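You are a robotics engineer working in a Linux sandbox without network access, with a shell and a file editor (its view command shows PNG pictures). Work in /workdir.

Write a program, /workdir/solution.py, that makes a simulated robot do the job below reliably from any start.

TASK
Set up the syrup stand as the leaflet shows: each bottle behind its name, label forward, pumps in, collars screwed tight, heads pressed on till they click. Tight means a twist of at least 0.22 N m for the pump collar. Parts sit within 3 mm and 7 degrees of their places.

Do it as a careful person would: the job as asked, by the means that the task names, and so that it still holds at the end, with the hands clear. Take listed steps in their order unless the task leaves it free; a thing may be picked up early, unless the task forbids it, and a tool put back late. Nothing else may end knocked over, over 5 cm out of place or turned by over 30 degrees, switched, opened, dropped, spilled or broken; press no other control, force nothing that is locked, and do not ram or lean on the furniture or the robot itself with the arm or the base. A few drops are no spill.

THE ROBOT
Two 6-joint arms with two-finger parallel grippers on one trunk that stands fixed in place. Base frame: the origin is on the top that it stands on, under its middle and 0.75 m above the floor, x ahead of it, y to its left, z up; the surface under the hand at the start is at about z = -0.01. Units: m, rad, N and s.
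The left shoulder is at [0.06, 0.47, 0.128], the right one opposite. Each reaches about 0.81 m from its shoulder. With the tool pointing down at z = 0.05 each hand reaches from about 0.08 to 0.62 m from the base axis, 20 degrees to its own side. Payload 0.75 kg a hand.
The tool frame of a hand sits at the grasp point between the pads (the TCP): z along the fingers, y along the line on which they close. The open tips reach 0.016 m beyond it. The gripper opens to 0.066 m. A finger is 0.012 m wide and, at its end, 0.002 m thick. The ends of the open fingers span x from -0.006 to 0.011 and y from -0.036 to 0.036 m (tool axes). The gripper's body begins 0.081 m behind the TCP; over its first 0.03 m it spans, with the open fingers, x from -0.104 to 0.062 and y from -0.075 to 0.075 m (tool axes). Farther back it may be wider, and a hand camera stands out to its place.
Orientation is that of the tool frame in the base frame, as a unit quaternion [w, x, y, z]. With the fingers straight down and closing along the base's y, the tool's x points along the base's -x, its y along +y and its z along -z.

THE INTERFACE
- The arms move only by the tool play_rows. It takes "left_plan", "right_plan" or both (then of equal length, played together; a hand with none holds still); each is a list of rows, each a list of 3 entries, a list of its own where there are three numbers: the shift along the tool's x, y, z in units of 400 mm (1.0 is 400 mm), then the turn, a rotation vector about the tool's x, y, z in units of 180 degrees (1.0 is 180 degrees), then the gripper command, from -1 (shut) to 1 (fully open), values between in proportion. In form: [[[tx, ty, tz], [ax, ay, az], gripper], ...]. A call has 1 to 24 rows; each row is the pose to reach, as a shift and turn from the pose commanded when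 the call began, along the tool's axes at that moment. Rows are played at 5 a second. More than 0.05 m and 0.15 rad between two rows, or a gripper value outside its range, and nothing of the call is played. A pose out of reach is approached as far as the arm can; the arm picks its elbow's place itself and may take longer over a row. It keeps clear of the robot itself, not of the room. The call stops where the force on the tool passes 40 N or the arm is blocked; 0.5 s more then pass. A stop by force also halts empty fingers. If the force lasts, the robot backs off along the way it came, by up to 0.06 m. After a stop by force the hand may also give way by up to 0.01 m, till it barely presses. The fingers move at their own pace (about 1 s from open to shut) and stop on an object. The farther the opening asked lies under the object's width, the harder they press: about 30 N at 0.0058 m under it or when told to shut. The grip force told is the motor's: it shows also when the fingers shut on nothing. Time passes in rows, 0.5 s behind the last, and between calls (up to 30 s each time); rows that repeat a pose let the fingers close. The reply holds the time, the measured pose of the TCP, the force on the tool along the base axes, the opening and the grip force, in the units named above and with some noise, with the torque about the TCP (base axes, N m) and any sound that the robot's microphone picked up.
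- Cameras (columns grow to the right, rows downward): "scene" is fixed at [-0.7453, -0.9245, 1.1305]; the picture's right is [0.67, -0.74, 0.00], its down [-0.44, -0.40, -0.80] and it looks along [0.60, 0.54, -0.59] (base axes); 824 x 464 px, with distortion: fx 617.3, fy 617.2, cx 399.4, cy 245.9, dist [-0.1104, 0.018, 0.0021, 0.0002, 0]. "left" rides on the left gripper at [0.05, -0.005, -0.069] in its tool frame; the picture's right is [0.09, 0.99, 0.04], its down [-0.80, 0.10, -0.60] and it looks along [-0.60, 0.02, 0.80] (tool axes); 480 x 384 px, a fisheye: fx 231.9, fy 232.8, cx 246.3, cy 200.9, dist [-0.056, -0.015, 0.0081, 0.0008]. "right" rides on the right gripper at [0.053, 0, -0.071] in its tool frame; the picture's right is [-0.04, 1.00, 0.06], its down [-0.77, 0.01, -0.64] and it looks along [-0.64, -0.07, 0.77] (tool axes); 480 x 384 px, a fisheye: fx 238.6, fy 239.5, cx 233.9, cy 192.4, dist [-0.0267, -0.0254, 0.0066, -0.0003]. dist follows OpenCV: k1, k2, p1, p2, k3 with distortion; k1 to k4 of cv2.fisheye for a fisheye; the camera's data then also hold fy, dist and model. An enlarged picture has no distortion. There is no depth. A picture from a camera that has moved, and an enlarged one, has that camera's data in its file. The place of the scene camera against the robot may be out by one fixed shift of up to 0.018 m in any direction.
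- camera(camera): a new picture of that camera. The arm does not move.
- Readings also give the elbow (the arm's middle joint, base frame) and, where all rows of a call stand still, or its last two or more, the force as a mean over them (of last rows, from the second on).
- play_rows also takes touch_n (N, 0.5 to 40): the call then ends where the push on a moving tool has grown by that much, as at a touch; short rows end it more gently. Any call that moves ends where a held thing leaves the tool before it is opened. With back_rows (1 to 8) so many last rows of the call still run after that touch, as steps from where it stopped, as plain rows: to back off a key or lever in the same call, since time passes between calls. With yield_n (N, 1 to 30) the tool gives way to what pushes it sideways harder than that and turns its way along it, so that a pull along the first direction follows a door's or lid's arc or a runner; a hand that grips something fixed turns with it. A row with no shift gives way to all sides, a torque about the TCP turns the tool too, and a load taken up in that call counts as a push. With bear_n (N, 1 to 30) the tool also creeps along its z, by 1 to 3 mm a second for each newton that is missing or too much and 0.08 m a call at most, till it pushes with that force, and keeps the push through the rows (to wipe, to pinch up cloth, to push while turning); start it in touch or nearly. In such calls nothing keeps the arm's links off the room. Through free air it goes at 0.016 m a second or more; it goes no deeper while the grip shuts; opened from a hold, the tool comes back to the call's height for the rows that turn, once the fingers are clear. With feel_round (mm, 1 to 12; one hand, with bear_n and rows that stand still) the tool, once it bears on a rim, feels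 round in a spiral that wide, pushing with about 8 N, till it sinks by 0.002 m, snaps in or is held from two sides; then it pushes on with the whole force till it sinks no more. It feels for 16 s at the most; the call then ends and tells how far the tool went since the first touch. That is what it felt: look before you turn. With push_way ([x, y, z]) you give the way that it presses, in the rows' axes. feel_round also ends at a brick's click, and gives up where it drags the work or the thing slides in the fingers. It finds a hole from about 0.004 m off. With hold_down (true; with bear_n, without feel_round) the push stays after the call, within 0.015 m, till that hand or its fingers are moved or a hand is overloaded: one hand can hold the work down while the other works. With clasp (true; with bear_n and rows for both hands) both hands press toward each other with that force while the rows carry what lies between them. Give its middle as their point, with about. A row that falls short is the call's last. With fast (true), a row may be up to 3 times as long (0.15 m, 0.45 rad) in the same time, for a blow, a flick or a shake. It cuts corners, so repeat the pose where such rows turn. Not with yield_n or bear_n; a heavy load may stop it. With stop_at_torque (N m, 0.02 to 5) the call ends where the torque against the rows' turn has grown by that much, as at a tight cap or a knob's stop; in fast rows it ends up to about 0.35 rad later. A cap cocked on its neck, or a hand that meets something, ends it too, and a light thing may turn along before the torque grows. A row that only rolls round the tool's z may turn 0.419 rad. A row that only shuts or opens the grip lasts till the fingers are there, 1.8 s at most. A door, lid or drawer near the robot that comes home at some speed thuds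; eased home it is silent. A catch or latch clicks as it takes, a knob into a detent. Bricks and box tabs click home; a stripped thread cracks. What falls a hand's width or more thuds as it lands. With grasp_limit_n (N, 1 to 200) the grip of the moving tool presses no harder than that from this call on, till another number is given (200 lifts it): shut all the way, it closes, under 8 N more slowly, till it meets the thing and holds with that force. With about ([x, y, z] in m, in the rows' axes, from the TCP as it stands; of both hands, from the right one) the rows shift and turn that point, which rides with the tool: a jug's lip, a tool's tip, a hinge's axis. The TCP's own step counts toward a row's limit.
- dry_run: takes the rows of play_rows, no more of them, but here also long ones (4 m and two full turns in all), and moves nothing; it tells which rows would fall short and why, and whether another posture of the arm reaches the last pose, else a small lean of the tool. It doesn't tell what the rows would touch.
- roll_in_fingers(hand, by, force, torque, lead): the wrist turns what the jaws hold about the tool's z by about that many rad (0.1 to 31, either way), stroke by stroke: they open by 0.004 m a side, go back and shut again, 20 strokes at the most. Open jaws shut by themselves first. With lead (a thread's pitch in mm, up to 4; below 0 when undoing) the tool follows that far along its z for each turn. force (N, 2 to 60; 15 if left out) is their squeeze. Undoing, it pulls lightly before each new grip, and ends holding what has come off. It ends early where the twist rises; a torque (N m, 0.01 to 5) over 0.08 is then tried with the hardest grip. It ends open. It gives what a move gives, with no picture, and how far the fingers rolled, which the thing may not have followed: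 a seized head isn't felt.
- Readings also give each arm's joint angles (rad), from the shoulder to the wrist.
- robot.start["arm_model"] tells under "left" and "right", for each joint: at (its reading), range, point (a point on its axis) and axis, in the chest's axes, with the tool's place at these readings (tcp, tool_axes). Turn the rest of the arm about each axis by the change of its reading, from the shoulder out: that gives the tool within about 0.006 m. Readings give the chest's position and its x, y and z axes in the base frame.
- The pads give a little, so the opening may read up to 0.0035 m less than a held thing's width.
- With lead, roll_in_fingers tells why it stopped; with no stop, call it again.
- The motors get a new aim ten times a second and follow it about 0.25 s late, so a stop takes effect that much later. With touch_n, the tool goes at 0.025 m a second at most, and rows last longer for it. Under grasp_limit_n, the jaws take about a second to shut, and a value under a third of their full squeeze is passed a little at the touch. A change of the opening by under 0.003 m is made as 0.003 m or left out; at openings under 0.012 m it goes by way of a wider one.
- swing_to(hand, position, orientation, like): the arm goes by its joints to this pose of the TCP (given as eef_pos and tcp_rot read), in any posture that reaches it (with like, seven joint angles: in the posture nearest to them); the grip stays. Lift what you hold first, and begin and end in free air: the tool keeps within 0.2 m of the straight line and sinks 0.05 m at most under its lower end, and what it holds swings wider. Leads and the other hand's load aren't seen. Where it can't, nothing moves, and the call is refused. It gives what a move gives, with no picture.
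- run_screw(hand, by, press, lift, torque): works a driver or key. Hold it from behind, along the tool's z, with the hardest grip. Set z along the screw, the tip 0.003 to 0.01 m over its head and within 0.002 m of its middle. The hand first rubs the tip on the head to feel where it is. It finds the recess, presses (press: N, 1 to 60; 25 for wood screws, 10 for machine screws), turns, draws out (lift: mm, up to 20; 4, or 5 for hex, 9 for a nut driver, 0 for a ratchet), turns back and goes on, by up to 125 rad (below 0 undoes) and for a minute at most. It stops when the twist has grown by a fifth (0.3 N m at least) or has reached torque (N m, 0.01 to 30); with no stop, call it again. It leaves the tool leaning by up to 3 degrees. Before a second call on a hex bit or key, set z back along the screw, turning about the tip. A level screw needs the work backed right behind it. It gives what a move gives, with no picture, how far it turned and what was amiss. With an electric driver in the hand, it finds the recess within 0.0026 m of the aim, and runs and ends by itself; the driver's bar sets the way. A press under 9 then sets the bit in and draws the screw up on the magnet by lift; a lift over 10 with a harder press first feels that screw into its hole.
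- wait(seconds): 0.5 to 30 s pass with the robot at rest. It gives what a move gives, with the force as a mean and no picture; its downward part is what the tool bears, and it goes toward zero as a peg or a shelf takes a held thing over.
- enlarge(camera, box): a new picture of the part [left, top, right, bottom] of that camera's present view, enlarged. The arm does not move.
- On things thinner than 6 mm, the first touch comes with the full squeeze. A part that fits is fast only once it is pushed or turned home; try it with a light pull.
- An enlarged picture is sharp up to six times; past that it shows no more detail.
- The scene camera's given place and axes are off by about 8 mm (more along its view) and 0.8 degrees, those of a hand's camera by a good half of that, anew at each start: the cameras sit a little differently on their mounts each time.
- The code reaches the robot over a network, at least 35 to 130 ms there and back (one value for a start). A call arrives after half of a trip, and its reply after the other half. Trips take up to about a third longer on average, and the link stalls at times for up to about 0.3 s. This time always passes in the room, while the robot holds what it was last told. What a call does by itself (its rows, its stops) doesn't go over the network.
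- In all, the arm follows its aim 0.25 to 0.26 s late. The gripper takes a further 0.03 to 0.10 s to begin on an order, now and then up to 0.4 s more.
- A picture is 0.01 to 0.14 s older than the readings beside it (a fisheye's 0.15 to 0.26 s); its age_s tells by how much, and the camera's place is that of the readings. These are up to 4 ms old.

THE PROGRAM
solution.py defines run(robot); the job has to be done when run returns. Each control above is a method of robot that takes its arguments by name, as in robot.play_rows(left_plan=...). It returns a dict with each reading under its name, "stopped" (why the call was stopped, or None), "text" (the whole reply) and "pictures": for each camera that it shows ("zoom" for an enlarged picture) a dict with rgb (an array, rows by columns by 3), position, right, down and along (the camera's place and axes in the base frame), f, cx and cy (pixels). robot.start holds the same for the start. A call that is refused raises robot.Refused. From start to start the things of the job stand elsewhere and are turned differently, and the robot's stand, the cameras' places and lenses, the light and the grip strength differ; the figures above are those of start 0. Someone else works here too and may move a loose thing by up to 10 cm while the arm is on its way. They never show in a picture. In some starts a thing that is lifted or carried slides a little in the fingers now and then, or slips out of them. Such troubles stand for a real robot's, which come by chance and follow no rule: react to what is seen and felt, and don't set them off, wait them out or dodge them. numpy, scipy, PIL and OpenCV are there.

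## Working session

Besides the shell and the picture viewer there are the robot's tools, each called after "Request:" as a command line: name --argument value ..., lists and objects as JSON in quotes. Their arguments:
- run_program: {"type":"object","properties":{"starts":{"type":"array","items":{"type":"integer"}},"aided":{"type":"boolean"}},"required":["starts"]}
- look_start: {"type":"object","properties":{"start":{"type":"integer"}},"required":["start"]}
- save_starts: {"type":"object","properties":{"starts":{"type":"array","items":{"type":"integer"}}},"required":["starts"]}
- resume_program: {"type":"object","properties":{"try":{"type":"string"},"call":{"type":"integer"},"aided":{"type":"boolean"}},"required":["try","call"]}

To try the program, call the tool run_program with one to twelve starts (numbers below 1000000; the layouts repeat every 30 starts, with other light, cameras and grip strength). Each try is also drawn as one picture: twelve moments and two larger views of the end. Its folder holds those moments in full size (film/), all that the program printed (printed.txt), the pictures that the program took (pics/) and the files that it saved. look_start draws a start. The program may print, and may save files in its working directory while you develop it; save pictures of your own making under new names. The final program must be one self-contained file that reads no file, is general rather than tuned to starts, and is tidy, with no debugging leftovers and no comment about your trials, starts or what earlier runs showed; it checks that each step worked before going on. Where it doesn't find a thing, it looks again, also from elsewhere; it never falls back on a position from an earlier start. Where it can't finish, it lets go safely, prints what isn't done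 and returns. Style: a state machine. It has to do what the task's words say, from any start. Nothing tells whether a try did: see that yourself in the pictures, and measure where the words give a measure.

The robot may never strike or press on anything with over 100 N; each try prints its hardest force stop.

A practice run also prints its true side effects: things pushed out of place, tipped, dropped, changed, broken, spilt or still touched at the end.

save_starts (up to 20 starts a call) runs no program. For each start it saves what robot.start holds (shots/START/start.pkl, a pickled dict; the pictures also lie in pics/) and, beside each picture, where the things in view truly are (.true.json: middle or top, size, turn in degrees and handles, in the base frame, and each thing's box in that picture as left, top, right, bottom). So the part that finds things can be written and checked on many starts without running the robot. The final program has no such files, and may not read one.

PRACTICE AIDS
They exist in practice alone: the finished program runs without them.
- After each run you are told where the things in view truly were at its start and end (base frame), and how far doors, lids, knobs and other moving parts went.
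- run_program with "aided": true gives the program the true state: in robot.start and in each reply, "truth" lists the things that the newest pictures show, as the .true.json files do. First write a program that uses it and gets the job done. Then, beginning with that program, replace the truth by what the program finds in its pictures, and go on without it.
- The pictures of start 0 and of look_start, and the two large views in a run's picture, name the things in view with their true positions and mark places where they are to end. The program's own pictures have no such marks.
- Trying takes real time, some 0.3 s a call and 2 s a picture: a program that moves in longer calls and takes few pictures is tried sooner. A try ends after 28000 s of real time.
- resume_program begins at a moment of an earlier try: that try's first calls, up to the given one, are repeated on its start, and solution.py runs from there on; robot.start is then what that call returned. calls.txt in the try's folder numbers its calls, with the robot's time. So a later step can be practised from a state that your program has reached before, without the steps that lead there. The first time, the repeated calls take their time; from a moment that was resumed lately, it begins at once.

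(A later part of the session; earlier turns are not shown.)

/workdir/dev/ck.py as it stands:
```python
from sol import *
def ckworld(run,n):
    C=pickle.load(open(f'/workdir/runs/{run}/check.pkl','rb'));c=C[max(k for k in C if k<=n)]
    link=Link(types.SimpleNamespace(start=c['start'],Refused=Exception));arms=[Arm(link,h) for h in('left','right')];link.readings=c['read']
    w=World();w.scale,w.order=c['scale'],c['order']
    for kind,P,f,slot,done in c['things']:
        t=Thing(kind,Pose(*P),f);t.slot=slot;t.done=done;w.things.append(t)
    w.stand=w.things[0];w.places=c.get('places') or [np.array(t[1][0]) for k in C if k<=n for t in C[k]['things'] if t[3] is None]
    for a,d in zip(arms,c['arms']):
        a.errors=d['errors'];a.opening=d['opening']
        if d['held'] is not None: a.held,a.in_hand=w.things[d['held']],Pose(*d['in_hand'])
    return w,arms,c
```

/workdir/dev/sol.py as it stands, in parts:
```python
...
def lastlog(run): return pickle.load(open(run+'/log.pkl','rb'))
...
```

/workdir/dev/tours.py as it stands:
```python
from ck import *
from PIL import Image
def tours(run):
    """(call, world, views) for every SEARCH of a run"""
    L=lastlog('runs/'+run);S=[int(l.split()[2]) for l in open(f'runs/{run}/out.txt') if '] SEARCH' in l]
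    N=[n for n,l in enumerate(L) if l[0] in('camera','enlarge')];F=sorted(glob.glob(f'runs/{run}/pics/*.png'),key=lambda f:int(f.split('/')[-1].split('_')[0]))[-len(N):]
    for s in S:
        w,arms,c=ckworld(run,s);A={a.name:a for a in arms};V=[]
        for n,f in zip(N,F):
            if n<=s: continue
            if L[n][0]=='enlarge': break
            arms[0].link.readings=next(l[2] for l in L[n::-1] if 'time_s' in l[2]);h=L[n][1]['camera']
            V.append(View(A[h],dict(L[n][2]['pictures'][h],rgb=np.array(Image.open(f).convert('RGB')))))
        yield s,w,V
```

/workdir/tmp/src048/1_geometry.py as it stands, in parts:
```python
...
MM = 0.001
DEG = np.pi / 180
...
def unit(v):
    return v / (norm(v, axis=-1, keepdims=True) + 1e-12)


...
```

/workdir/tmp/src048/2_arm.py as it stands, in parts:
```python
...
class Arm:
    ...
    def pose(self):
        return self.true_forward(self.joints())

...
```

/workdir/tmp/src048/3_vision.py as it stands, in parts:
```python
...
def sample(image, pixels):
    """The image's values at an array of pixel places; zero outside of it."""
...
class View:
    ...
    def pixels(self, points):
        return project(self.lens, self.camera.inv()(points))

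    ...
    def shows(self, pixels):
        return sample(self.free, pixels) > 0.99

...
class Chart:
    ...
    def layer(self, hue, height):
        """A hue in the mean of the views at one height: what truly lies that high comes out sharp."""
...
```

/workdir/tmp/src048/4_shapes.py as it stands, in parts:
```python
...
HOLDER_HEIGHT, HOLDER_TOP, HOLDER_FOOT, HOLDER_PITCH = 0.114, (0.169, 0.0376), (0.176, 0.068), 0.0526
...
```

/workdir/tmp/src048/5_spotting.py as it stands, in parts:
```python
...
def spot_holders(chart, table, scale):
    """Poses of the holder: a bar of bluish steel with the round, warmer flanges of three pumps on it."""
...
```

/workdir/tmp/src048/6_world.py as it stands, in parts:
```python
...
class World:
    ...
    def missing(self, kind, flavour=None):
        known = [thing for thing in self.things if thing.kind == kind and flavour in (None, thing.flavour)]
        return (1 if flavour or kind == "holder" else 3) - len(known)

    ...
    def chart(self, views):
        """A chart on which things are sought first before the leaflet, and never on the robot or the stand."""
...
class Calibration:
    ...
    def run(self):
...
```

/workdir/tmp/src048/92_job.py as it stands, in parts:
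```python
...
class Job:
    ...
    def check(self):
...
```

Request:
run_program --starts '[143,186,136,145,146,147,148,149,150,151,152,153]'

```text
start 143: the program ran to its end; ended at 1226 s after 710 calls; force stops 0; side effects: none; picture: runs/048_start143/film.png
truly, at the start (base frame, m): vanilla syrup bottle middle [0.245, 0.226, 0.047], turned 35.0 degrees; syrup pump middle [0.253, -0.377, 0.073], turned -38.0 degrees; cherry syrup bottle middle [0.292, 0.133, 0.047], turned -96.0 degrees; syrup pump middle [0.303, -0.39, 0.073], turned 74.0 degrees; mint syrup bottle middle [0.401, 0.157, 0.047], turned -113.0 degrees; syrup pump middle [0.353, -0.403, 0.073], turned -69.0 degrees; pump collar middle [0.276, 0.042, -0.002], turned -106.0 degrees; pump head middle [0.173, -0.013, 0.0], turned -27.0 degrees; pump collar middle [0.249, 0.003, -0.002], turned -101.0 degrees; pump head middle [0.261, -0.14, 0.0], turned -101.0 degrees; pump collar middle [0.236, -0.069, -0.002], turned -28.0 degrees; pump head middle [0.288, -0.303, 0.0], turned -76.0 degrees; syrup stand middle [0.366, -0.087, 0.005], turned -97.0 degrees; syrup stand leaflet middle [0.531, -0.137, 0.123], turned -99.0 degrees; pump holder middle [0.303, -0.39, 0.046], turned -15.0 degrees; wooden hopper lid middle [0.376, 0.333, 0.0], turned -62.0 degrees
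truly, at the end (base frame, m): vanilla syrup bottle middle [0.383, -0.011, 0.057], turned -98.0 degrees; syrup pump middle [0.383, -0.012, 0.084], turned -3.0 degrees; cherry syrup bottle middle [0.374, -0.089, 0.057], turned -98.0 degrees; syrup pump middle [0.374, -0.089, 0.084], turned 65.0 degrees; mint syrup bottle middle [0.364, -0.165, 0.057], turned -98.0 degrees; syrup pump middle [0.365, -0.165, 0.084], turned -109.0 degrees; pump collar middle [0.374, -0.089, 0.111], turned -100.0 degrees; pump head middle [0.369, -0.01, 0.156], turned -97.0 degrees; pump collar middle [0.364, -0.165, 0.111], turned -80.0 degrees; pump head middle [0.36, -0.088, 0.156], turned -96.0 degrees; pump collar middle [0.383, -0.011, 0.111], turned 98.0 degrees; pump head middle [0.351, -0.163, 0.156], turned -97.0 degrees; pump holder middle [0.303, -0.39, 0.046], turned -15.0 degrees; copper grounds spout middle [0.232, 0.505, 0.008], turned -80.0 degrees; rubber bellows middle [0.365, 0.438, 0.006], turned -107.0 degrees; timer knob middle [0.323, 0.377, -0.001], turned -122.0 degrees
The syrup stand is set up.

start 186: the program ran to its end; ended at 1405 s after 809 calls; force stops 0; side effects: none; picture: runs/048_start186/film.png
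truly, at the start (base frame, m): vanilla syrup bottle middle [0.379, 0.31, 0.049], turned 136.0 degrees; syrup pump middle [0.203, -0.265, 0.075], turned -84.0 degrees; cherry syrup bottle middle [0.14, 0.108, 0.049], turned -94.0 degrees; syrup pump middle [0.255, -0.27, 0.075], turned 100.0 degrees; mint syrup bottle middle [0.492, 0.168, 0.049], turned -47.0 degrees; syrup pump middle [0.307, -0.275, 0.075], turned -137.0 degrees; pump collar middle [0.298, 0.176, -0.001], turned -57.0 degrees; pump head middle [0.273, -0.066, 0.001], turned -97.0 degrees; pump collar middle [0.251, 0.091, -0.001], turned -72.0 degrees; pump head middle [0.38, -0.173, 0.001], turned -120.0 degrees; pump collar middle [0.25, -0.016, -0.001], turned -106.0 degrees; pump head middle [0.218, -0.157, 0.001], turned -68.0 degrees; syrup stand middle [0.392, -0.011, 0.006], turned -83.0 degrees; pump holder middle [0.255, -0.27, 0.048], turned -5.0 degrees; syrup stand leaflet middle [0.589, -0.097, 0.123], turned -96.0 degrees; wooden hopper lid middle [0.355, 0.392, 0.001], turned -66.0 degrees
truly, at the end (base frame, m): vanilla syrup bottle middle [0.39, 0.068, 0.058], turned -85.0 degrees; syrup pump middle [0.39, 0.068, 0.086], turned -33.0 degrees; cherry syrup bottle middle [0.4, -0.01, 0.058], turned -84.0 degrees; syrup pump middle [0.4, -0.01, 0.086], turned 142.0 degrees; mint syrup bottle middle [0.409, -0.088, 0.058], turned -83.0 degrees; syrup pump middle [0.409, -0.088, 0.086], turned -123.0 degrees; pump collar middle [0.409, -0.088, 0.114], turned -162.0 degrees; pump head middle [0.376, 0.066, 0.159], turned -83.0 degrees; pump collar middle [0.4, -0.01, 0.114], turned -140.0 degrees; pump head middle [0.386, -0.012, 0.159], turned -83.0 degrees; pump collar middle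 [0.39, 0.068, 0.114], turned 53.0 degrees; pump head middle [0.395, -0.09, 0.159], turned -83.0 degrees; timer knob middle [0.258, 0.433, 0.0], turned -102.0 degrees; rubber bellows middle [0.31, 0.495, 0.007], turned -107.0 degrees; copper grounds spout middle [0.212, 0.545, 0.011], turned -67.0 degrees; pump holder middle [0.255, -0.27, 0.048], turned -5.0 degrees
The syrup stand is set up.

start 136: the program ran to its end; ended at 1269 s after 752 calls; force stops 0; side effects: none; picture: runs/048_start136/film.png
truly, at the start (base frame, m): vanilla syrup bottle middle [0.303, 0.315, 0.058], turned 87.0 degrees; syrup pump middle [0.343, -0.26, 0.084], turned -66.0 degrees; cherry syrup bottle middle [0.385, 0.211, 0.058], turned -93.0 degrees; syrup pump middle [0.394, -0.275, 0.084], turned 157.0 degrees; mint syrup bottle middle [0.199, 0.146, 0.058], turned -70.0 degrees; syrup pump middle [0.445, -0.291, 0.084], turned 65.0 degrees; pump collar middle [0.187, -0.148, 0.007], turned 57.0 degrees; pump head middle [0.317, -0.042, 0.01], turned 89.0 degrees; pump collar middle [0.282, 0.077, 0.007], turned -80.0 degrees; pump head middle [0.243, -0.058, 0.01], turned -65.0 degrees; pump collar middle [0.282, 0.003, 0.007], turned -102.0 degrees; pump head middle [0.29, 0.149, 0.01], turned -28.0 degrees; pump holder middle [0.394, -0.275, 0.057], turned -17.0 degrees; syrup stand middle [0.417, 0.025, 0.015], turned -91.0 degrees; syrup stand leaflet middle [0.607, 0.166, 0.132], turned -89.0 degrees; wooden hopper lid middle [0.318, 0.423, 0.009], turned -54.0 degrees
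truly, at the end (base frame, m): vanilla syrup bottle middle [0.428, 0.104, 0.068], turned -93.0 degrees; syrup pump middle [0.426, 0.024, 0.095], turned -6.0 degrees; cherry syrup bottle middle [0.426, 0.024, 0.068], turned -93.0 degrees; syrup pump middle [0.424, -0.054, 0.095], turned -174.0 degrees; mint syrup bottle middle [0.424, -0.055, 0.068], turned -93.0 degrees; syrup pump middle [0.428, 0.104, 0.095], turned 6.0 degrees; pump collar middle [0.424, -0.055, 0.123], turned -15.0 degrees; pump head middle [0.409, -0.054, 0.169], turned -90.0 degrees; pump collar middle [0.426, 0.024, 0.123], turned 102.0 degrees; pump head middle [0.414, 0.105, 0.169], turned -91.0 degrees; pump collar middle [0.428, 0.104, 0.123], turned 149.0 degrees; pump head middle [0.411, 0.024, 0.169], turned -89.0 degrees; timer knob middle [0.259, 0.47, 0.008], turned -79.0 degrees; wooden hopper lid middle [0.318, 0.423, 0.009], turned -54.0 degrees; rubber bellows middle [0.316, 0.54, 0.017], turned -60.0 degrees; copper grounds spout middle [0.224, 0.57, 0.018], turned -123.0 degrees
The syrup stand is set up.

start 145: the program ran to its end; ended at 1266 s after 711 calls; force stops 0; side effects: none; picture: runs/048_start145/film.png
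truly, at the start (base frame, m): vanilla syrup bottle middle [0.359, 0.169, 0.055], turned -44.0 degrees; syrup pump middle [0.133, -0.287, 0.082], turned 89.0 degrees; cherry syrup bottle middle [0.274, 0.183, 0.055], turned -111.0 degrees; syrup pump middle [0.187, -0.295, 0.082], turned 5.0 degrees; mint syrup bottle middle [0.39, 0.284, 0.055], turned -114.0 degrees; syrup pump middle [0.241, -0.304, 0.082], turned -25.0 degrees; pump collar middle [0.122, 0.117, 0.003], turned -96.0 degrees; pump head middle [0.102, -0.107, 0.005], turned -79.0 degrees; pump collar middle [0.204, 0.057, 0.003], turned -124.0 degrees; pump head middle [0.171, -0.17, 0.005], turned -74.0 degrees; pump collar middle [0.13, -0.001, 0.003], turned -127.0 degrees; pump head middle [0.048, -0.178, 0.005], turned -127.0 degrees; syrup stand leaflet middle [0.493, -0.028, 0.127], turned -94.0 degrees; pump holder middle [0.187, -0.295, 0.054], turned -9.0 degrees; syrup stand middle [0.291, -0.056, 0.011], turned -97.0 degrees; wooden hopper lid middle [0.312, 0.373, 0.005], turned -101.0 degrees
truly, at the end (base frame, m): vanilla syrup bottle middle [0.31, 0.024, 0.065], turned -98.0 degrees; syrup pump middle [0.31, 0.024, 0.094], turned 135.0 degrees; cherry syrup bottle middle [0.299, -0.058, 0.065], turned -96.0 degrees; syrup pump middle [0.299, -0.058, 0.094], turned 7.0 degrees; mint syrup bottle middle [0.29, -0.138, 0.065], turned -98.0 degrees; syrup pump middle [0.29, -0.138, 0.094], turned -57.0 degrees; pump collar middle [0.29, -0.138, 0.123], turned -76.0 degrees; pump head middle [0.295, 0.026, 0.17], turned -97.0 degrees; pump collar middle [0.299, -0.058, 0.123], turned -83.0 degrees; pump head middle [0.275, -0.137, 0.171], turned -96.0 degrees; pump collar middle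 [0.31, 0.024, 0.123], turned 73.0 degrees; pump head middle [0.284, -0.056, 0.17], turned -97.0 degrees; timer knob middle [0.242, 0.428, 0.003], turned -125.0 degrees; pump holder middle [0.187, -0.295, 0.054], turned -9.0 degrees; rubber bellows middle [0.331, 0.495, 0.013], turned -75.0 degrees; wooden hopper lid middle [0.312, 0.373, 0.005], turned -101.0 degrees
Setback: the collar is not where it was.
Setback: the collar has slid in the fingers.
The syrup stand is set up.

start 146: the program ran to its end; ended at 1211 s after 696 calls; force stops 0; side effects: none; picture: runs/048_start146/film.png
truly, at the start (base frame, m): vanilla syrup bottle middle [0.362, 0.146, 0.056], turned 6.0 degrees; syrup pump middle [0.221, -0.326, 0.081], turned -18.0 degrees; cherry syrup bottle middle [0.404, 0.224, 0.056], turned -78.0 degrees; syrup pump middle [0.273, -0.33, 0.081], turned -40.0 degrees; mint syrup bottle middle [0.149, 0.137, 0.056], turned -51.0 degrees; syrup pump middle [0.325, -0.335, 0.081], turned 56.0 degrees; pump collar middle [0.187, 0.08, 0.006], turned -109.0 degrees; pump head middle [0.204, -0.073, 0.008], turned -119.0 degrees; pump collar middle [0.247, 0.069, 0.006], turned -129.0 degrees; pump head middle [0.209, -0.163, 0.008], turned 17.0 degrees; pump collar middle [0.243, -0.036, 0.006], turned -132.0 degrees; pump head middle [0.308, -0.238, 0.008], turned -103.0 degrees; pump holder middle [0.273, -0.33, 0.055], turned -5.0 degrees; syrup stand middle [0.357, -0.066, 0.013], turned -90.0 degrees; syrup stand leaflet middle [0.539, -0.159, 0.13], turned -94.0 degrees; wooden hopper lid middle [0.346, 0.372, 0.008], turned -75.0 degrees
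truly, at the end (base frame, m): vanilla syrup bottle middle [0.365, 0.013, 0.065], turned -90.0 degrees; syrup pump middle [0.365, 0.013, 0.093], turned 17.0 degrees; cherry syrup bottle middle [0.365, -0.065, 0.065], turned -91.0 degrees; syrup pump middle [0.366, -0.065, 0.093], turned -35.0 degrees; mint syrup bottle middle [0.366, -0.143, 0.065], turned -90.0 degrees; syrup pump middle [0.366, -0.143, 0.093], turned 15.0 degrees; pump collar middle [0.365, 0.013, 0.12], turned 58.0 degrees; pump head middle [0.351, 0.013, 0.166], turned -90.0 degrees; pump collar middle [0.366, -0.143, 0.12], turned 56.0 degrees; pump head middle [0.351, -0.066, 0.165], turned -90.0 degrees; pump collar middle [0.365, -0.065, 0.12], turned 96.0 degrees; pump head middle [0.352, -0.143, 0.165], turned -89.0 degrees; pump holder middle [0.273, -0.33, 0.055], turned -5.0 degrees; copper grounds spout middle [0.239, 0.508, 0.017], turned -122.0 degrees; timer knob middle [0.226, 0.429, 0.007], turned -64.0 degrees; rubber bellows middle [0.337, 0.489, 0.016], turned -95.0 degrees
The syrup stand is set up.

start 147: the program ran to its end; ended at 1236 s after 816 calls; force stops 0; side effects: none; picture: runs/048_start147/film.png
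truly, at the start (base frame, m): vanilla syrup bottle middle [0.31, 0.031, 0.056], turned -89.0 degrees; syrup pump middle [0.322, -0.466, 0.083], turned 135.0 degrees; cherry syrup bottle middle [0.36, 0.144, 0.056], turned 103.0 degrees; syrup pump middle [0.376, -0.464, 0.083], turned -159.0 degrees; mint syrup bottle middle [0.455, 0.081, 0.056], turned -68.0 degrees; syrup pump middle [0.43, -0.461, 0.083], turned -5.0 degrees; pump collar middle [0.202, -0.153, 0.004], turned -52.0 degrees; pump head middle [0.287, -0.257, 0.006], turned -107.0 degrees; pump collar middle [0.289, -0.084, 0.004], turned -133.0 degrees; pump head middle [0.292, -0.316, 0.006], turned -81.0 degrees; pump collar middle [0.263, -0.147, 0.004], turned -81.0 degrees; pump head middle [0.445, -0.33, 0.006], turned -89.0 degrees; bean hopper middle [0.373, 0.408, 0.022], turned -96.0 degrees; coffee grinder base middle [0.304, 0.53, 0.073], turned -82.0 degrees; rubber bellows middle [0.274, 0.397, 0.013], turned -95.0 degrees; finger guard middle [0.407, 0.324, 0.009], turned -89.0 degrees
truly, at the end (base frame, m): vanilla syrup bottle middle [0.31, 0.031, 0.056], turned -89.0 degrees; syrup pump middle [0.322, -0.466, 0.083], turned 135.0 degrees; cherry syrup bottle middle [0.36, 0.144, 0.056], turned 103.0 degrees; syrup pump middle [0.376, -0.464, 0.083], turned -159.0 degrees; mint syrup bottle middle [0.455, 0.081, 0.056], turned -68.0 degrees; syrup pump middle [0.43, -0.461, 0.083], turned -5.0 degrees; pump collar middle [0.202, -0.153, 0.004], turned -52.0 degrees; pump head middle [0.287, -0.257, 0.006], turned -107.0 degrees; pump collar middle [0.289, -0.084, 0.004], turned -133.0 degrees; pump head middle [0.292, -0.316, 0.006], turned -81.0 degrees; pump collar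 middle [0.263, -0.147, 0.004], turned -81.0 degrees; pump head middle [0.445, -0.33, 0.006], turned -89.0 degrees; pump holder middle [0.376, -0.464, 0.055], turned 3.0 degrees; rubber bellows middle [0.274, 0.397, 0.013], turned -95.0 degrees; copper grounds spout middle [0.185, 0.357, 0.014], turned -136.0 degrees; bean hopper middle [0.373, 0.408, 0.022], turned -96.0 degrees
Setback: no bottle can be brought to its place.
Setback: no bottle can be brought to its place.
Setback: no bottle can be brought to its place.
Setback: no bottle can be brought to its place.
Setback: no bottle can be brought to its place.
Setback: no bottle can be brought to its place.
Not done: bottle 1, bottle 2, bottle 3, pump 1, pump 2, pump 3, collar 1, collar 2, collar 3, head 1, head 2, head 3. Last trouble: no bottle can be brought to its place.

start 148: the program ran to its end; ended at 1166 s after 688 calls; force stops 0; side effects: none; picture: runs/048_start148/film.png
truly, at the start (base frame, m): vanilla syrup bottle middle [0.264, 0.029, 0.057], turned -142.0 degrees; syrup pump middle [0.348, -0.446, 0.083], turned -98.0 degrees; cherry syrup bottle middle [0.403, 0.232, 0.057], turned -120.0 degrees; syrup pump middle [0.401, -0.437, 0.083], turned -18.0 degrees; mint syrup bottle middle [0.431, 0.054, 0.057], turned -97.0 degrees; syrup pump middle [0.454, -0.428, 0.083], turned 116.0 degrees; pump collar middle [0.249, -0.105, 0.005], turned -116.0 degrees; pump head middle [0.345, -0.235, 0.007], turned -68.0 degrees; pump collar middle [0.312, -0.061, 0.005], turned -72.0 degrees; pump head middle [0.402, -0.349, 0.007], turned -89.0 degrees; pump collar middle [0.265, -0.172, 0.005], turned -78.0 degrees; pump head middle [0.23, -0.356, 0.007], turned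 -53.0 degrees; coffee grinder base middle [0.355, 0.539, 0.077], turned -54.0 degrees; bean hopper middle [0.396, 0.413, 0.022], turned -129.0 degrees; rubber bellows middle [0.294, 0.38, 0.013], turned -83.0 degrees; finger guard middle [0.355, 0.307, 0.011], turned -41.0 degrees
truly, at the end (base frame, m): vanilla syrup bottle middle [0.443, -0.077, 0.066], turned -87.0 degrees; syrup pump middle [0.443, -0.077, 0.095], turned -105.0 degrees; cherry syrup bottle middle [0.451, -0.158, 0.066], turned -87.0 degrees; syrup pump middle [0.451, -0.158, 0.095], turned -39.0 degrees; mint syrup bottle middle [0.457, -0.237, 0.066], turned -87.0 degrees; syrup pump middle [0.457, -0.237, 0.095], turned 51.0 degrees; pump collar middle [0.443, -0.077, 0.123], turned 170.0 degrees; pump head middle [0.429, -0.078, 0.17], turned -85.0 degrees; pump collar middle [0.457, -0.237, 0.123], turned 136.0 degrees; pump head middle [0.442, -0.239, 0.17], turned -85.0 degrees; pump collar middle [0.451, -0.158, 0.123], turned 176.0 degrees; pump head middle [0.436, -0.16, 0.17], turned -84.0 degrees; rubber bellows middle [0.294, 0.38, 0.013], turned -83.0 degrees; pump holder middle [0.401, -0.437, 0.056], turned 10.0 degrees; copper grounds spout middle [0.175, 0.358, 0.016], turned -78.0 degrees; timer knob middle [0.237, 0.327, 0.006], turned -48.0 degrees
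The syrup stand is set up.

start 149: the program ran to its end; ended at 1303 s after 742 calls; force stops 0; side effects: none; picture: runs/048_start149/film.png
truly, at the start (base frame, m): vanilla syrup bottle middle [0.416, 0.166, 0.055], turned -47.0 degrees; syrup pump middle [0.288, -0.338, 0.082], turned -123.0 degrees; cherry syrup bottle middle [0.184, 0.098, 0.055], turned 6.0 degrees; syrup pump middle [0.341, -0.351, 0.082], turned 155.0 degrees; mint syrup bottle middle [0.244, 0.253, 0.055], turned -65.0 degrees; syrup pump middle [0.393, -0.365, 0.082], turned 103.0 degrees; pump collar middle [0.265, 0.083, 0.003], turned -105.0 degrees; pump head middle [0.271, -0.082, 0.006], turned 59.0 degrees; pump collar middle [0.242, -0.162, 0.003], turned -108.0 degrees; pump head middle [0.231, -0.023, 0.006], turned -33.0 degrees; pump collar middle [0.22, -0.117, 0.003], turned -80.0 degrees; pump head middle [0.091, -0.107, 0.006], turned -137.0 degrees; syrup stand middle [0.377, -0.067, 0.011], turned -93.0 degrees; pump holder middle [0.341, -0.351, 0.054], turned -15.0 degrees; syrup stand leaflet middle [0.561, -0.116, 0.128], turned -89.0 degrees; wooden hopper lid middle [0.291, 0.372, 0.005], turned -108.0 degrees
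truly, at the end (base frame, m): vanilla syrup bottle middle [0.389, 0.014, 0.065], turned -94.0 degrees; syrup pump middle [0.389, 0.013, 0.093], turned -54.0 degrees; cherry syrup bottle middle [0.385, -0.068, 0.065], turned -95.0 degrees; syrup pump middle [0.385, -0.068, 0.093], turned -167.0 degrees; mint syrup bottle middle [0.381, -0.148, 0.065], turned -95.0 degrees; syrup pump middle [0.381, -0.148, 0.093], turned 83.0 degrees; pump collar middle [0.389, 0.014, 0.122], turned 108.0 degrees; pump head middle [0.367, -0.147, 0.169], turned -95.0 degrees; pump collar middle [0.381, -0.148, 0.122], turned 102.0 degrees; pump head middle [0.374, 0.014, 0.169], turned -93.0 degrees; pump collar middle [0.385, -0.068, 0.122], turned 129.0 degrees; pump head middle [0.37, -0.067, 0.169], turned -94.0 degrees; pump holder middle [0.341, -0.351, 0.054], turned -15.0 degrees; copper grounds spout middle [0.196, 0.473, 0.016], turned -134.0 degrees; timer knob middle [0.208, 0.407, 0.005], turned -119.0 degrees; rubber bellows middle [0.289, 0.513, 0.013], turned -138.0 degrees
Setback: the mint bottle has slid in the fingers.
Setback: the collar is not where it was.
The syrup stand is set up.

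start 150: the program ran to its end; ended at 1373 s after 818 calls; force stops 0; side effects: none; picture: runs/048_start150/film.png
truly, at the start (base frame, m): vanilla syrup bottle middle [0.169, 0.133, 0.046], turned -138.0 degrees; syrup pump middle [0.334, -0.319, 0.071], turned -47.0 degrees; cherry syrup bottle middle [0.423, 0.297, 0.046], turned 12.0 degrees; syrup pump middle [0.376, -0.348, 0.071], turned 18.0 degrees; mint syrup bottle middle [0.455, 0.148, 0.046], turned -90.0 degrees; syrup pump middle [0.417, -0.377, 0.071], turned -29.0 degrees; pump collar middle [0.313, 0.175, -0.002], turned -119.0 degrees; pump head middle [0.271, -0.2, 0.0], turned 152.0 degrees; pump collar middle [0.248, 0.109, -0.002], turned -18.0 degrees; pump head middle [0.188, -0.111, 0.0], turned -100.0 degrees; pump collar middle [0.236, 0.015, -0.002], turned -126.0 degrees; pump head middle [0.152, -0.163, 0.0], turned -98.0 degrees; syrup stand middle [0.357, -0.042, 0.005], turned -102.0 degrees; pump holder middle [0.376, -0.348, 0.046], turned -35.0 degrees; syrup stand leaflet middle [0.562, -0.066, 0.123], turned -100.0 degrees; wooden hopper lid middle [0.377, 0.405, 0.0], turned -111.0 degrees
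truly, at the end (base frame, m): vanilla syrup bottle middle [0.381, 0.032, 0.056], turned -102.0 degrees; syrup pump middle [0.38, 0.032, 0.082], turned 17.0 degrees; cherry syrup bottle middle [0.365, -0.044, 0.056], turned -104.0 degrees; syrup pump middle [0.365, -0.044, 0.082], turned 70.0 degrees; mint syrup bottle middle [0.349, -0.117, 0.056], turned -104.0 degrees; syrup pump middle [0.349, -0.118, 0.082], turned -34.0 degrees; pump collar middle [0.349, -0.117, 0.109], turned -12.0 degrees; pump head middle [0.352, -0.041, 0.153], turned -104.0 degrees; pump collar middle [0.381, 0.032, 0.109], turned 111.0 degrees; pump head middle [0.367, 0.034, 0.153], turned -101.0 degrees; pump collar middle [0.365, -0.044, 0.109], turned 59.0 degrees; pump head middle [0.335, -0.115, 0.153], turned -101.0 degrees; pump holder middle [0.376, -0.347, 0.046], turned -35.0 degrees; copper grounds spout middle [0.296, 0.534, 0.009], turned -136.0 degrees; timer knob middle [0.34, 0.481, -0.001], turned -116.0 degrees; wooden hopper lid middle [0.377, 0.405, 0.0], turned -111.0 degrees
Setback: the cherry bottle has slid in the fingers.
Setback: the collar is not where it was.
The syrup stand is set up.

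start 151: the program ran to its end; ended at 1194 s after 692 calls; force stops 0; side effects: none; picture: runs/048_start151/film.png
truly, at the start (base frame, m): vanilla syrup bottle middle [0.311, 0.113, 0.054], turned -125.0 degrees; syrup pump middle [0.183, -0.366, 0.08], turned 107.0 degrees; cherry syrup bottle middle [0.107, 0.127, 0.054], turned 119.0 degrees; syrup pump middle [0.235, -0.358, 0.08], turned 149.0 degrees; mint syrup bottle middle [0.389, 0.192, 0.054], turned -117.0 degrees; syrup pump middle [0.288, -0.35, 0.08], turned 98.0 degrees; pump collar middle [0.224, 0.085, 0.003], turned -89.0 degrees; pump head middle [0.175, -0.166, 0.005], turned -80.0 degrees; pump collar middle [0.15, -0.015, 0.003], turned 95.0 degrees; pump head middle [0.274, -0.252, 0.005], turned -96.0 degrees; pump collar middle [0.215, -0.107, 0.003], turned 165.0 degrees; pump head middle [0.093, -0.098, 0.005], turned -66.0 degrees; bean hopper middle [0.402, 0.442, 0.02], turned -140.0 degrees; rubber bellows middle [0.329, 0.486, 0.012], turned -89.0 degrees; coffee grinder base middle [0.373, 0.622, 0.081], turned -109.0 degrees; copper grounds spout middle [0.255, 0.511, 0.016], turned -106.0 degrees
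truly, at the end (base frame, m): vanilla syrup bottle middle [0.342, -0.006, 0.063], turned -97.0 degrees; syrup pump middle [0.333, -0.085, 0.091], turned 75.0 degrees; cherry syrup bottle middle [0.333, -0.085, 0.063], turned -98.0 degrees; syrup pump middle [0.342, -0.006, 0.091], turned 166.0 degrees; mint syrup bottle middle [0.325, -0.164, 0.063], turned -98.0 degrees; syrup pump middle [0.325, -0.164, 0.091], turned 37.0 degrees; pump collar middle [0.333, -0.085, 0.119], turned 61.0 degrees; pump head middle [0.319, -0.084, 0.165], turned -97.0 degrees; pump collar middle [0.342, -0.006, 0.119], turned -111.0 degrees; pump head middle [0.311, -0.162, 0.165], turned -96.0 degrees; pump collar middle [0.325, -0.164, 0.119], turned -59.0 degrees; pump head middle [0.327, -0.004, 0.165], turned -96.0 degrees; pump holder middle [0.235, -0.358, 0.053], turned 8.0 degrees; copper grounds spout middle [0.255, 0.511, 0.016], turned -106.0 degrees; timer knob middle [0.25, 0.439, 0.005], turned -72.0 degrees; rubber bellows middle [0.329, 0.486, 0.012], turned -89.0 degrees
Setback: the left arm was stopped: stopped in row 13 (left hand): the held thing left the tool; the commanded pose is now the measured one.
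The syrup stand is set up.

start 152: the program ran to its end; ended at 1296 s after 741 calls; force stops 0; side effects: none; picture: runs/048_start152/film.png
truly, at the start (base frame, m): vanilla syrup bottle middle [0.142, 0.277, 0.05], turned 160.0 degrees; syrup pump middle [0.243, -0.247, 0.076], turned 25.0 degrees; cherry syrup bottle middle [0.375, 0.115, 0.05], turned -119.0 degrees; syrup pump middle [0.292, -0.267, 0.076], turned 0.0 degrees; mint syrup bottle middle [0.082, 0.083, 0.05], turned -101.0 degrees; syrup pump middle [0.341, -0.287, 0.076], turned 36.0 degrees; pump collar middle [0.247, 0.125, 0.0], turned -93.0 degrees; pump head middle [0.19, -0.029, 0.002], turned 3.0 degrees; pump collar middle [0.203, 0.033, 0.0], turned -92.0 degrees; pump head middle [0.174, -0.174, 0.002], turned -82.0 degrees; pump collar middle [0.161, -0.111, 0.0], turned -142.0 degrees; pump head middle [0.035, -0.121, 0.002], turned -135.0 degrees; pump holder middle [0.292, -0.267, 0.049], turned -22.0 degrees; syrup stand middle [0.298, -0.052, 0.007], turned -94.0 degrees; syrup stand leaflet middle [0.52, -0.068, 0.124], turned -94.0 degrees; wooden hopper lid middle [0.227, 0.379, 0.001], turned -73.0 degrees
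truly, at the end (base frame, m): vanilla syrup bottle middle [0.312, 0.027, 0.06], turned -96.0 degrees; syrup pump middle [0.312, 0.027, 0.087], turned 71.0 degrees; cherry syrup bottle middle [0.306, -0.052, 0.06], turned -96.0 degrees; syrup pump middle [0.306, -0.052, 0.087], turned 16.0 degrees; mint syrup bottle middle [0.3, -0.13, 0.06], turned -95.0 degrees; syrup pump middle [0.3, -0.131, 0.087], turned 9.0 degrees; pump collar middle [0.306, -0.052, 0.115], turned 29.0 degrees; pump head middle [0.297, 0.028, 0.161], turned -93.0 degrees; pump collar middle [0.3, -0.13, 0.115], turned -92.0 degrees; pump head middle [0.292, -0.051, 0.161], turned -93.0 degrees; pump collar middle [0.312, 0.027, 0.115], turned -134.0 degrees; pump head middle [0.285, -0.13, 0.161], turned -94.0 degrees; wooden hopper lid middle [0.227, 0.379, 0.001], turned -73.0 degrees; rubber bellows middle [0.28, 0.525, 0.009], turned -72.0 degrees; timer knob middle [0.195, 0.473, 0.0], turned -70.0 degrees; pump holder middle [0.291, -0.267, 0.049], turned -22.0 degrees
The syrup stand is set up.

start 153: the program ran to its end; ended at 1269 s after 754 calls; force stops 0; side effects: none; picture: runs/048_start153/film.png
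truly, at the start (base frame, m): vanilla syrup bottle middle [0.29, 0.27, 0.053], turned -102.0 degrees; syrup pump middle [0.278, -0.299, 0.079], turned -62.0 degrees; cherry syrup bottle middle [0.173, 0.076, 0.053], turned -65.0 degrees; syrup pump middle [0.33, -0.314, 0.079], turned 72.0 degrees; mint syrup bottle middle [0.435, 0.22, 0.053], turned 38.0 degrees; syrup pump middle [0.382, -0.329, 0.079], turned -140.0 degrees; pump collar middle [0.278, 0.193, 0.001], turned -98.0 degrees; pump head middle [0.215, -0.071, 0.003], turned -138.0 degrees; pump collar middle [0.279, 0.103, 0.001], turned -103.0 degrees; pump head middle [0.325, -0.194, 0.003], turned -54.0 degrees; pump collar middle [0.271, 0.035, 0.001], turned -91.0 degrees; pump head middle [0.186, -0.19, 0.003], turned -119.0 degrees; pump holder middle [0.33, -0.314, 0.052], turned -16.0 degrees; syrup stand middle [0.392, -0.023, 0.009], turned -98.0 degrees; syrup stand leaflet middle [0.566, -0.135, 0.125], turned -96.0 degrees; wooden hopper lid middle [0.332, 0.394, 0.003], turned -43.0 degrees
truly, at the end (base frame, m): vanilla syrup bottle middle [0.411, 0.055, 0.063], turned -98.0 degrees; syrup pump middle [0.411, 0.056, 0.091], turned 36.0 degrees; cherry syrup bottle middle [0.4, -0.023, 0.063], turned -98.0 degrees; syrup pump middle [0.4, -0.023, 0.091], turned 122.0 degrees; mint syrup bottle middle [0.389, -0.105, 0.063], turned -97.0 degrees; syrup pump middle [0.388, -0.105, 0.091], turned -129.0 degrees; pump collar middle [0.389, -0.105, 0.12], turned -75.0 degrees; pump head middle [0.396, 0.058, 0.167], turned -98.0 degrees; pump collar middle [0.4, -0.023, 0.12], turned -51.0 degrees; pump head middle [0.373, -0.103, 0.167], turned -98.0 degrees; pump collar middle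 [0.411, 0.055, 0.12], turned -143.0 degrees; pump head middle [0.385, -0.022, 0.167], turned -95.0 degrees; pump holder middle [0.33, -0.314, 0.052], turned -16.0 degrees; timer knob middle [0.212, 0.438, 0.002], turned -136.0 degrees; rubber bellows middle [0.284, 0.529, 0.009], turned -89.0 degrees; wooden hopper lid middle [0.332, 0.394, 0.003], turned -43.0 degrees
The syrup stand is set up.
```

```bash
cd /workdir
cat > dev/exp_stop.py <<'E'

STOP[0]=lambda job,name: name in('recover','take')
E
./mk dev/hooks.py dev/exp_stop.py; grep -l "" runs/*_start{27,57,87,117}/printed.txt 2>/dev/null
```

```text
2473 solution.py
runs/009_start27/printed.txt
runs/035_start57/printed.txt
runs/043_start117/printed.txt
```

Request:
run_program --starts '[147]' --aided true

```text
start 147: the program ran to its end; ended at 441 s after 269 calls; force stops 0; side effects: none; picture: runs/049_start147/film.png
truly, at the start (base frame, m): vanilla syrup bottle middle [0.31, 0.031, 0.056], turned -89.0 degrees; syrup pump middle [0.322, -0.466, 0.083], turned 135.0 degrees; cherry syrup bottle middle [0.36, 0.144, 0.056], turned 103.0 degrees; syrup pump middle [0.376, -0.464, 0.083], turned -159.0 degrees; mint syrup bottle middle [0.455, 0.081, 0.056], turned -68.0 degrees; syrup pump middle [0.43, -0.461, 0.083], turned -5.0 degrees; pump collar middle [0.202, -0.153, 0.004], turned -52.0 degrees; pump head middle [0.287, -0.257, 0.006], turned -107.0 degrees; pump collar middle [0.289, -0.084, 0.004], turned -133.0 degrees; pump head middle [0.292, -0.316, 0.006], turned -81.0 degrees; pump collar middle [0.263, -0.147, 0.004], turned -81.0 degrees; pump head middle [0.445, -0.33, 0.006], turned -89.0 degrees; bean hopper middle [0.373, 0.408, 0.022], turned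 -96.0 degrees; coffee grinder base middle [0.304, 0.53, 0.073], turned -82.0 degrees; rubber bellows middle [0.274, 0.397, 0.013], turned -95.0 degrees; finger guard middle [0.407, 0.324, 0.009], turned -89.0 degrees
truly, at the end (base frame, m): vanilla syrup bottle middle [0.31, 0.031, 0.056], turned -89.0 degrees; syrup pump middle [0.322, -0.466, 0.083], turned 135.0 degrees; cherry syrup bottle middle [0.36, 0.144, 0.056], turned 103.0 degrees; syrup pump middle [0.376, -0.464, 0.083], turned -159.0 degrees; mint syrup bottle middle [0.455, 0.081, 0.056], turned -68.0 degrees; syrup pump middle [0.43, -0.461, 0.083], turned -5.0 degrees; pump collar middle [0.202, -0.153, 0.004], turned -52.0 degrees; pump head middle [0.287, -0.257, 0.006], turned -107.0 degrees; pump collar middle [0.289, -0.084, 0.004], turned -133.0 degrees; pump head middle [0.292, -0.316, 0.006], turned -81.0 degrees; pump collar middle [0.263, -0.147, 0.004], turned -81.0 degrees; pump head middle [0.445, -0.33, 0.006], turned -89.0 degrees; pump holder middle [0.376, -0.464, 0.055], turned 3.0 degrees; rubber bellows middle [0.274, 0.397, 0.013], turned -95.0 degrees; coffee grinder base middle [0.304, 0.53, 0.073], turned -82.0 degrees; copper grounds spout middle [0.185, 0.357, 0.014], turned -136.0 degrees
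269 no bottle can be brought to its place
```

```bash
cd /workdir && ./rng 049_start147 0 140 140 | grep -v -E "(head|collar).*False" | awk '{k=$1 $3; if (!(k in s)|| $3=="pump") print; s[k]=1}' | head -48; python3 - <<'E'
import sys;sys.path.insert(0,'/workdir/dev')
from ck import *
w,a,c=ckworld('049_start147',999)
print([(str(t),(t.pose.p*1e3).round().tolist()) for t in w.things])
E
```

```text
[0] CALIBRATE 0 0 .0
[64] SEARCH 64 8 135.0
[112] measure vanilla bottle True .75 107 d [-.7 -2.2 -.4 -.1 -. .9] at [307.3 29.8 -3.2] .9 ([.31, .031, .056], -89.0, 0, [-.004, .116])
[112] label {2: -.03, 3: .99}
[114] measure cherry bottle True .68 115 d [4.4 -2. -.7 -.1 -.2 12.7] at [358.4 142. -3.4] 12.7 ([.36, .144, .056], 103.0, 0, [-.004, .116])
[114] label {2: -.08, 3: -.0}
[116] measure cherry bottle True .89 130 d [.3 .3 -.2 .2 -. .] at [358.7 142.3 -3.7] 12.7 ([.36, .144, .056], 103.0, 0, [-.004, .116])
[116] label {3: -.06}
[119] measure cherry bottle True .8 129 d [-.4 -.3 .5 -.4 .3 -.1] at [358.3 142. -3.1] 12.6 ([.36, .144, .056], 103.0, 0, [-.004, .116])
[119] label {1: 1.26, 2: .02}
[121] measure mint bottle True .76 101 d [3.5 -1.3 -1.1 -.1 -.1 22.9] at [453.5 78.7 -3.8] 22.9 ([.455, .081, .056], -68.0, 0, [-.004, .116]
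[121] label {2: .01}
[123] measure mint bottle True .81 119 d [.4 .3 -.1 -.2 -.3 -1.2] at [453.9 79. -3.9] 21.7 ([.455, .081, .056], -68.0, 0, [-.004, .116])
[123] label {3: .93}
[126] measure collar True .86 59 d [1.3 2.5 -.4 -.5 .2 -.] at [201.3 -153.5 -3.1] -.0 ([.202, -.153, .004], -52.0, 0, [-.004, .013])
[128] measure collar True .83 57 d [1.9 .8 .1 -.4 .2 .] at [261.9 -147.2 -2.6] .0 ([.263, -.147, .004], -81.0, 0, [-.004, .013])
[130] measure collar True .84 58 d [2. 3.1 .6 -.5 .2 -.] at [288. -84.9 -2.2] -.0 ([.289, -.084, .004], -133.0, 0, [-.004, .013])
[132] measure head True .96 78 d [1.8 . -.9 .2 -. .8] at [299.8 -262. -3.6] -107.2 ([.287, -.257, .006], -107.0, 0, [-.004, .017])
[134] measure head True .95 72 d [2.7 .1 -1. .1 -. -2.7] at [304.7 -313.9 -3.7] -80.7 ([.292, -.316, .006], -81.0, 0, [-.004, .017])
[136] measure head True .89 70 d [4.2 -2.5 -1.3 -. -.1 -4.8] at [458.2 -330.5 -4.1] -88.8 ([.445, -.33, .006], -89.0, 0, [-.004, .017])
[138] measure pump False .02 3 d [2.3 -12.5 -.1 . -. .] at [202.3 -151.1 8.6] -46.0 ([.322, -.466, .083], 135.0, 0, [.008, .158])
[139] measure pump False .44 64 d [1.5 -1.4 -2.5 -.3 -.3 .] at [239.5 -179.4 6.2] -46.0 ([.322, -.466, .083], 135.0, 0, [.008, .158])
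[140] measure pump False .11 16 d [11.6 2.1 1.6 .1 .1 .] at [287.6 -215.3 10.3] -46.0 ([.322, -.466, .083], 135.0, 0, [.008, .158])
[('stand', [424.0, -146.0, 30.0]), ('vanilla bottle', [307.0, 30.0, -3.0]), ('cherry bottle', [358.0, 142.0, -3.0]), ('mint bottle', [454.0, 79.0, -4.0]), ('collar', [201.0, -154.0, -3.0]), ('collar', [262.0, -147.0, -3.0]), ('collar', [288.0, -85.0, -2.0]), ('head', [300.0, -262.0, -4.0]), ('head', [305.0, -314.0, -4.0]), ('head', [458.0, -330.0, -4.0])]
```

```bash
cd /workdir && cat > tmp/g6.py <<'E'
import sys;sys.path.insert(0,'dev')
from tours import *
T=[]
for s,w,V in tours('049_start147'):
    ch=w.chart(V);h=w.table+w.scale*HOLDER_HEIGHT+3*MM
    print(s,len(V),w.scale,[(p.p[:2]*1e3).round().tolist()+[round(p.yaw/DEG)] for p in spot_holders(ch,w.table,w.scale)])
    i,j=((np.array([.376,-.464])-ch.low)/ch.cell).astype(int)
    pts=np.dstack([ch.xy,np.full(ch.xy.shape[:2],h)]);tot=wt=.002
    for v,c in ch.views:
        px=v.pixels(pts);W=(v.shows(px)*unit(v.camera.p-pts)[...,2]**4)[...,None];tot=tot+W*sample(c,px);wt=wt+W
    g=lambda x:np.dstack([x]*3)
    T.append(np.hstack([cv2.resize(np.clip(x[i-55:i+55,j-35:j+35]*200,0,255).astype(np.uint8)[::-1,::-1],(210,330),interpolation=cv2.INTER_CUBIC) for x in(tot/wt,g(ch.layer('steel',h)),g(abs(ch.layer('grain',h))))]))
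cv2.imwrite('tmp/a.png',np.hstack(T)[...,::-1])
E
python3 tmp/g6.py; grep -a "measure pump" runs/049_start147/out.txt | awk '{for(i=1;i<=NF;i++) if($i=="False"||$i=="True") m=$(i+1); if (m+0>0.45) print}' | ./sq 140; cat tmp/s7.py
```

```text
64 22 1.0411714521135393 [[238.0, -178.0, -46], [234.0, -218.0, -44], [196.0, -182.0, -44], [278.0, -214.0, -38], [274.0, -256.0, -44], [364.0, 282.0, 88], [362.0, 334.0, -80], [322.0, 298.0, 38], [346.0, -464.0, 2], [262.0, -138.0, 54]]
176 22 1.0411714521135393 [[246.0, -208.0, -40], [336.0, 304.0, 38], [210.0, -166.0, -50], [252.0, -166.0, -46], [344.0, -464.0, 4], [398.0, -460.0, 4], [292.0, -202.0, -42], [266.0, -122.0, -46], [378.0, 346.0, -90], [294.0, 272.0, 40]]
[241] measure pump False .51 69 d [9. -6.6 -4.2 -.2 -.1 -.] at [301.8 263.7 4.5] 38.0 ([.322, -.466, .083], 135.0, 0, [.008, .158])
import sys,os,time; sys.path.insert(0,'dev')
from sol import *
from multiprocessing import Pool
cv2.setNumThreads(1)
D=pickle.load(open('tmp/charts.pkl','rb'));D=[d for i,d in enumerate(D) if (d['run'][4:],d['tour']) not in [(e['run'][4:],e['tour']) for e in D[:i]]]
pk=Chart.peaks
def p2(self,*a):
    r=pk(self,*a);self.last=r;return r
Chart.peaks=p2
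def one(i):
    d=D[i];ch=Chart([]);ch.likely=d['likely'];tb,k=d['table'],d['scale'];H=np.array([t for t in d['T'] if t['name']=='pump holder'][0]['centre'][:2])
    ch.layers[tb+k*HOLDER_HEIGHT+3*MM]=hues(d['ims']['top'].astype(float));t=time.time()
    ps=spot_holders(ch,tb,k);P=np.array([t['centre'][:2] for t in d['T'] if t['name']=='syrup pump'])
    return d['run'][9:]+f' {time.time()-t:.1f}s '+' '.join(f"{s*1e3:.0f}:{max(norm(P-p([x*k*HOLDER_PITCH,0,0])[:2],axis=1).min() for x in(-1,0,1))*1e3:.0f}" for (s,_),p in zip(ch.last,ps[:4]))
with Pool(2) as p: print('\n'.join(p.map(one,range(len(D)))))
```

View /workdir/tmp/a.png

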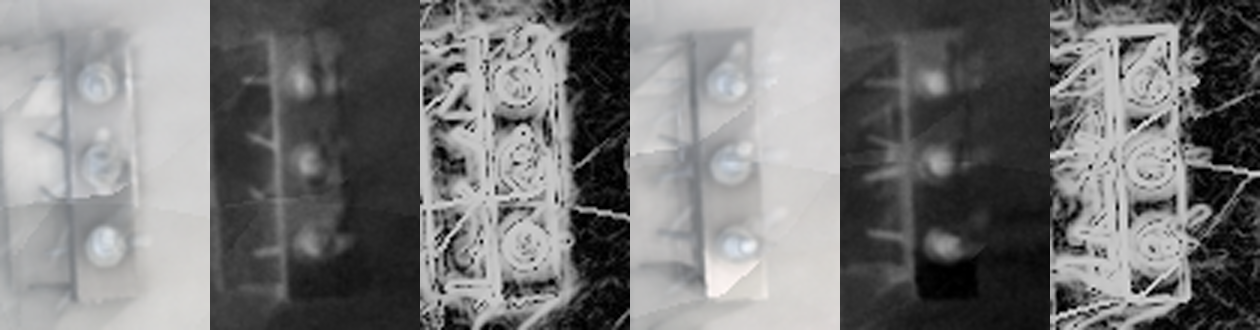

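```bash
cd /workdir
cat > tmp/g7.py <<'E'
import sys,os;sys.path.insert(0,'dev')
from tours import *
from multiprocessing import Pool
cv2.setNumThreads(1)
D=pickle.load(open('tmp/tops.pkl','rb')) if os.path.exists('tmp/tops.pkl') else {}
if not D:
  for d in pickle.load(open('tmp/charts.pkl','rb')):
    D[d['run'].split('start')[1],d['tour']]=dict(im=d['ims']['top'].astype(np.float16),likely=d['likely'].astype(np.float16),table=d['table'],scale=d['scale'],P=np.array([t['centre'][:2] for t in d['T'] if t['name']=='syrup pump']))
def one(run):
    L=lastlog('runs/'+run);out={}
    P=next(p for p in([t['centre'][:2] for t in l[2].get('truth') or [] if t['name']=='syrup pump'] for l in L) if len(p)==3)
    for k,(s,w,V) in enumerate(tours(run)):
        if not w.missing('holder'): break
        ch=w.chart(V);h=w.table+w.scale*HOLDER_HEIGHT+3*MM;pts=np.dstack([ch.xy,np.full(ch.xy.shape[:2],h)]);tot=wt=.002
        for v,c in ch.views:
            px=v.pixels(pts);W=(v.shows(px)*unit(v.camera.p-pts)[...,2]**4)[...,None];tot=tot+W*sample(c,px);wt=wt+W
        out[run.split('start')[1],k]=dict(im=(tot/wt).astype(np.float16),likely=ch.likely.astype(np.float16),table=w.table,scale=w.scale,P=np.array(P))
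    return out
R={f.split('/')[1].split('start')[1]:f.split('/')[1] for f in sorted(glob.glob('runs/0[3-9]*/check.pkl')) if f[5:8]>='036' and f[5:8] not in('040','042','046')}
R=[r for s,r in R.items() if not any(k[0]==s for k in D)]
with Pool(2) as p:
    for o in p.map(one,R): D.update(o)
pickle.dump(D,open('tmp/tops.pkl','wb'));print(len(D),sorted({int(k[0]) for k in D}))
E
timeout 570 python3 tmp/g7.py
```

```text
54 [30, 31, 32, 33, 34, 35, 36, 37, 38, 39, 40, 41, 42, 43, 44, 45, 46, 47, 48, 49, 50, 51, 52, 53, 54, 55, 56, 57, 58, 59, 60, 61, 62, 63, 65, 67, 68, 71, 80, 83, 85, 94, 95, 96, 99, 100, 102, 103, 104, 106, 126, 147]
```

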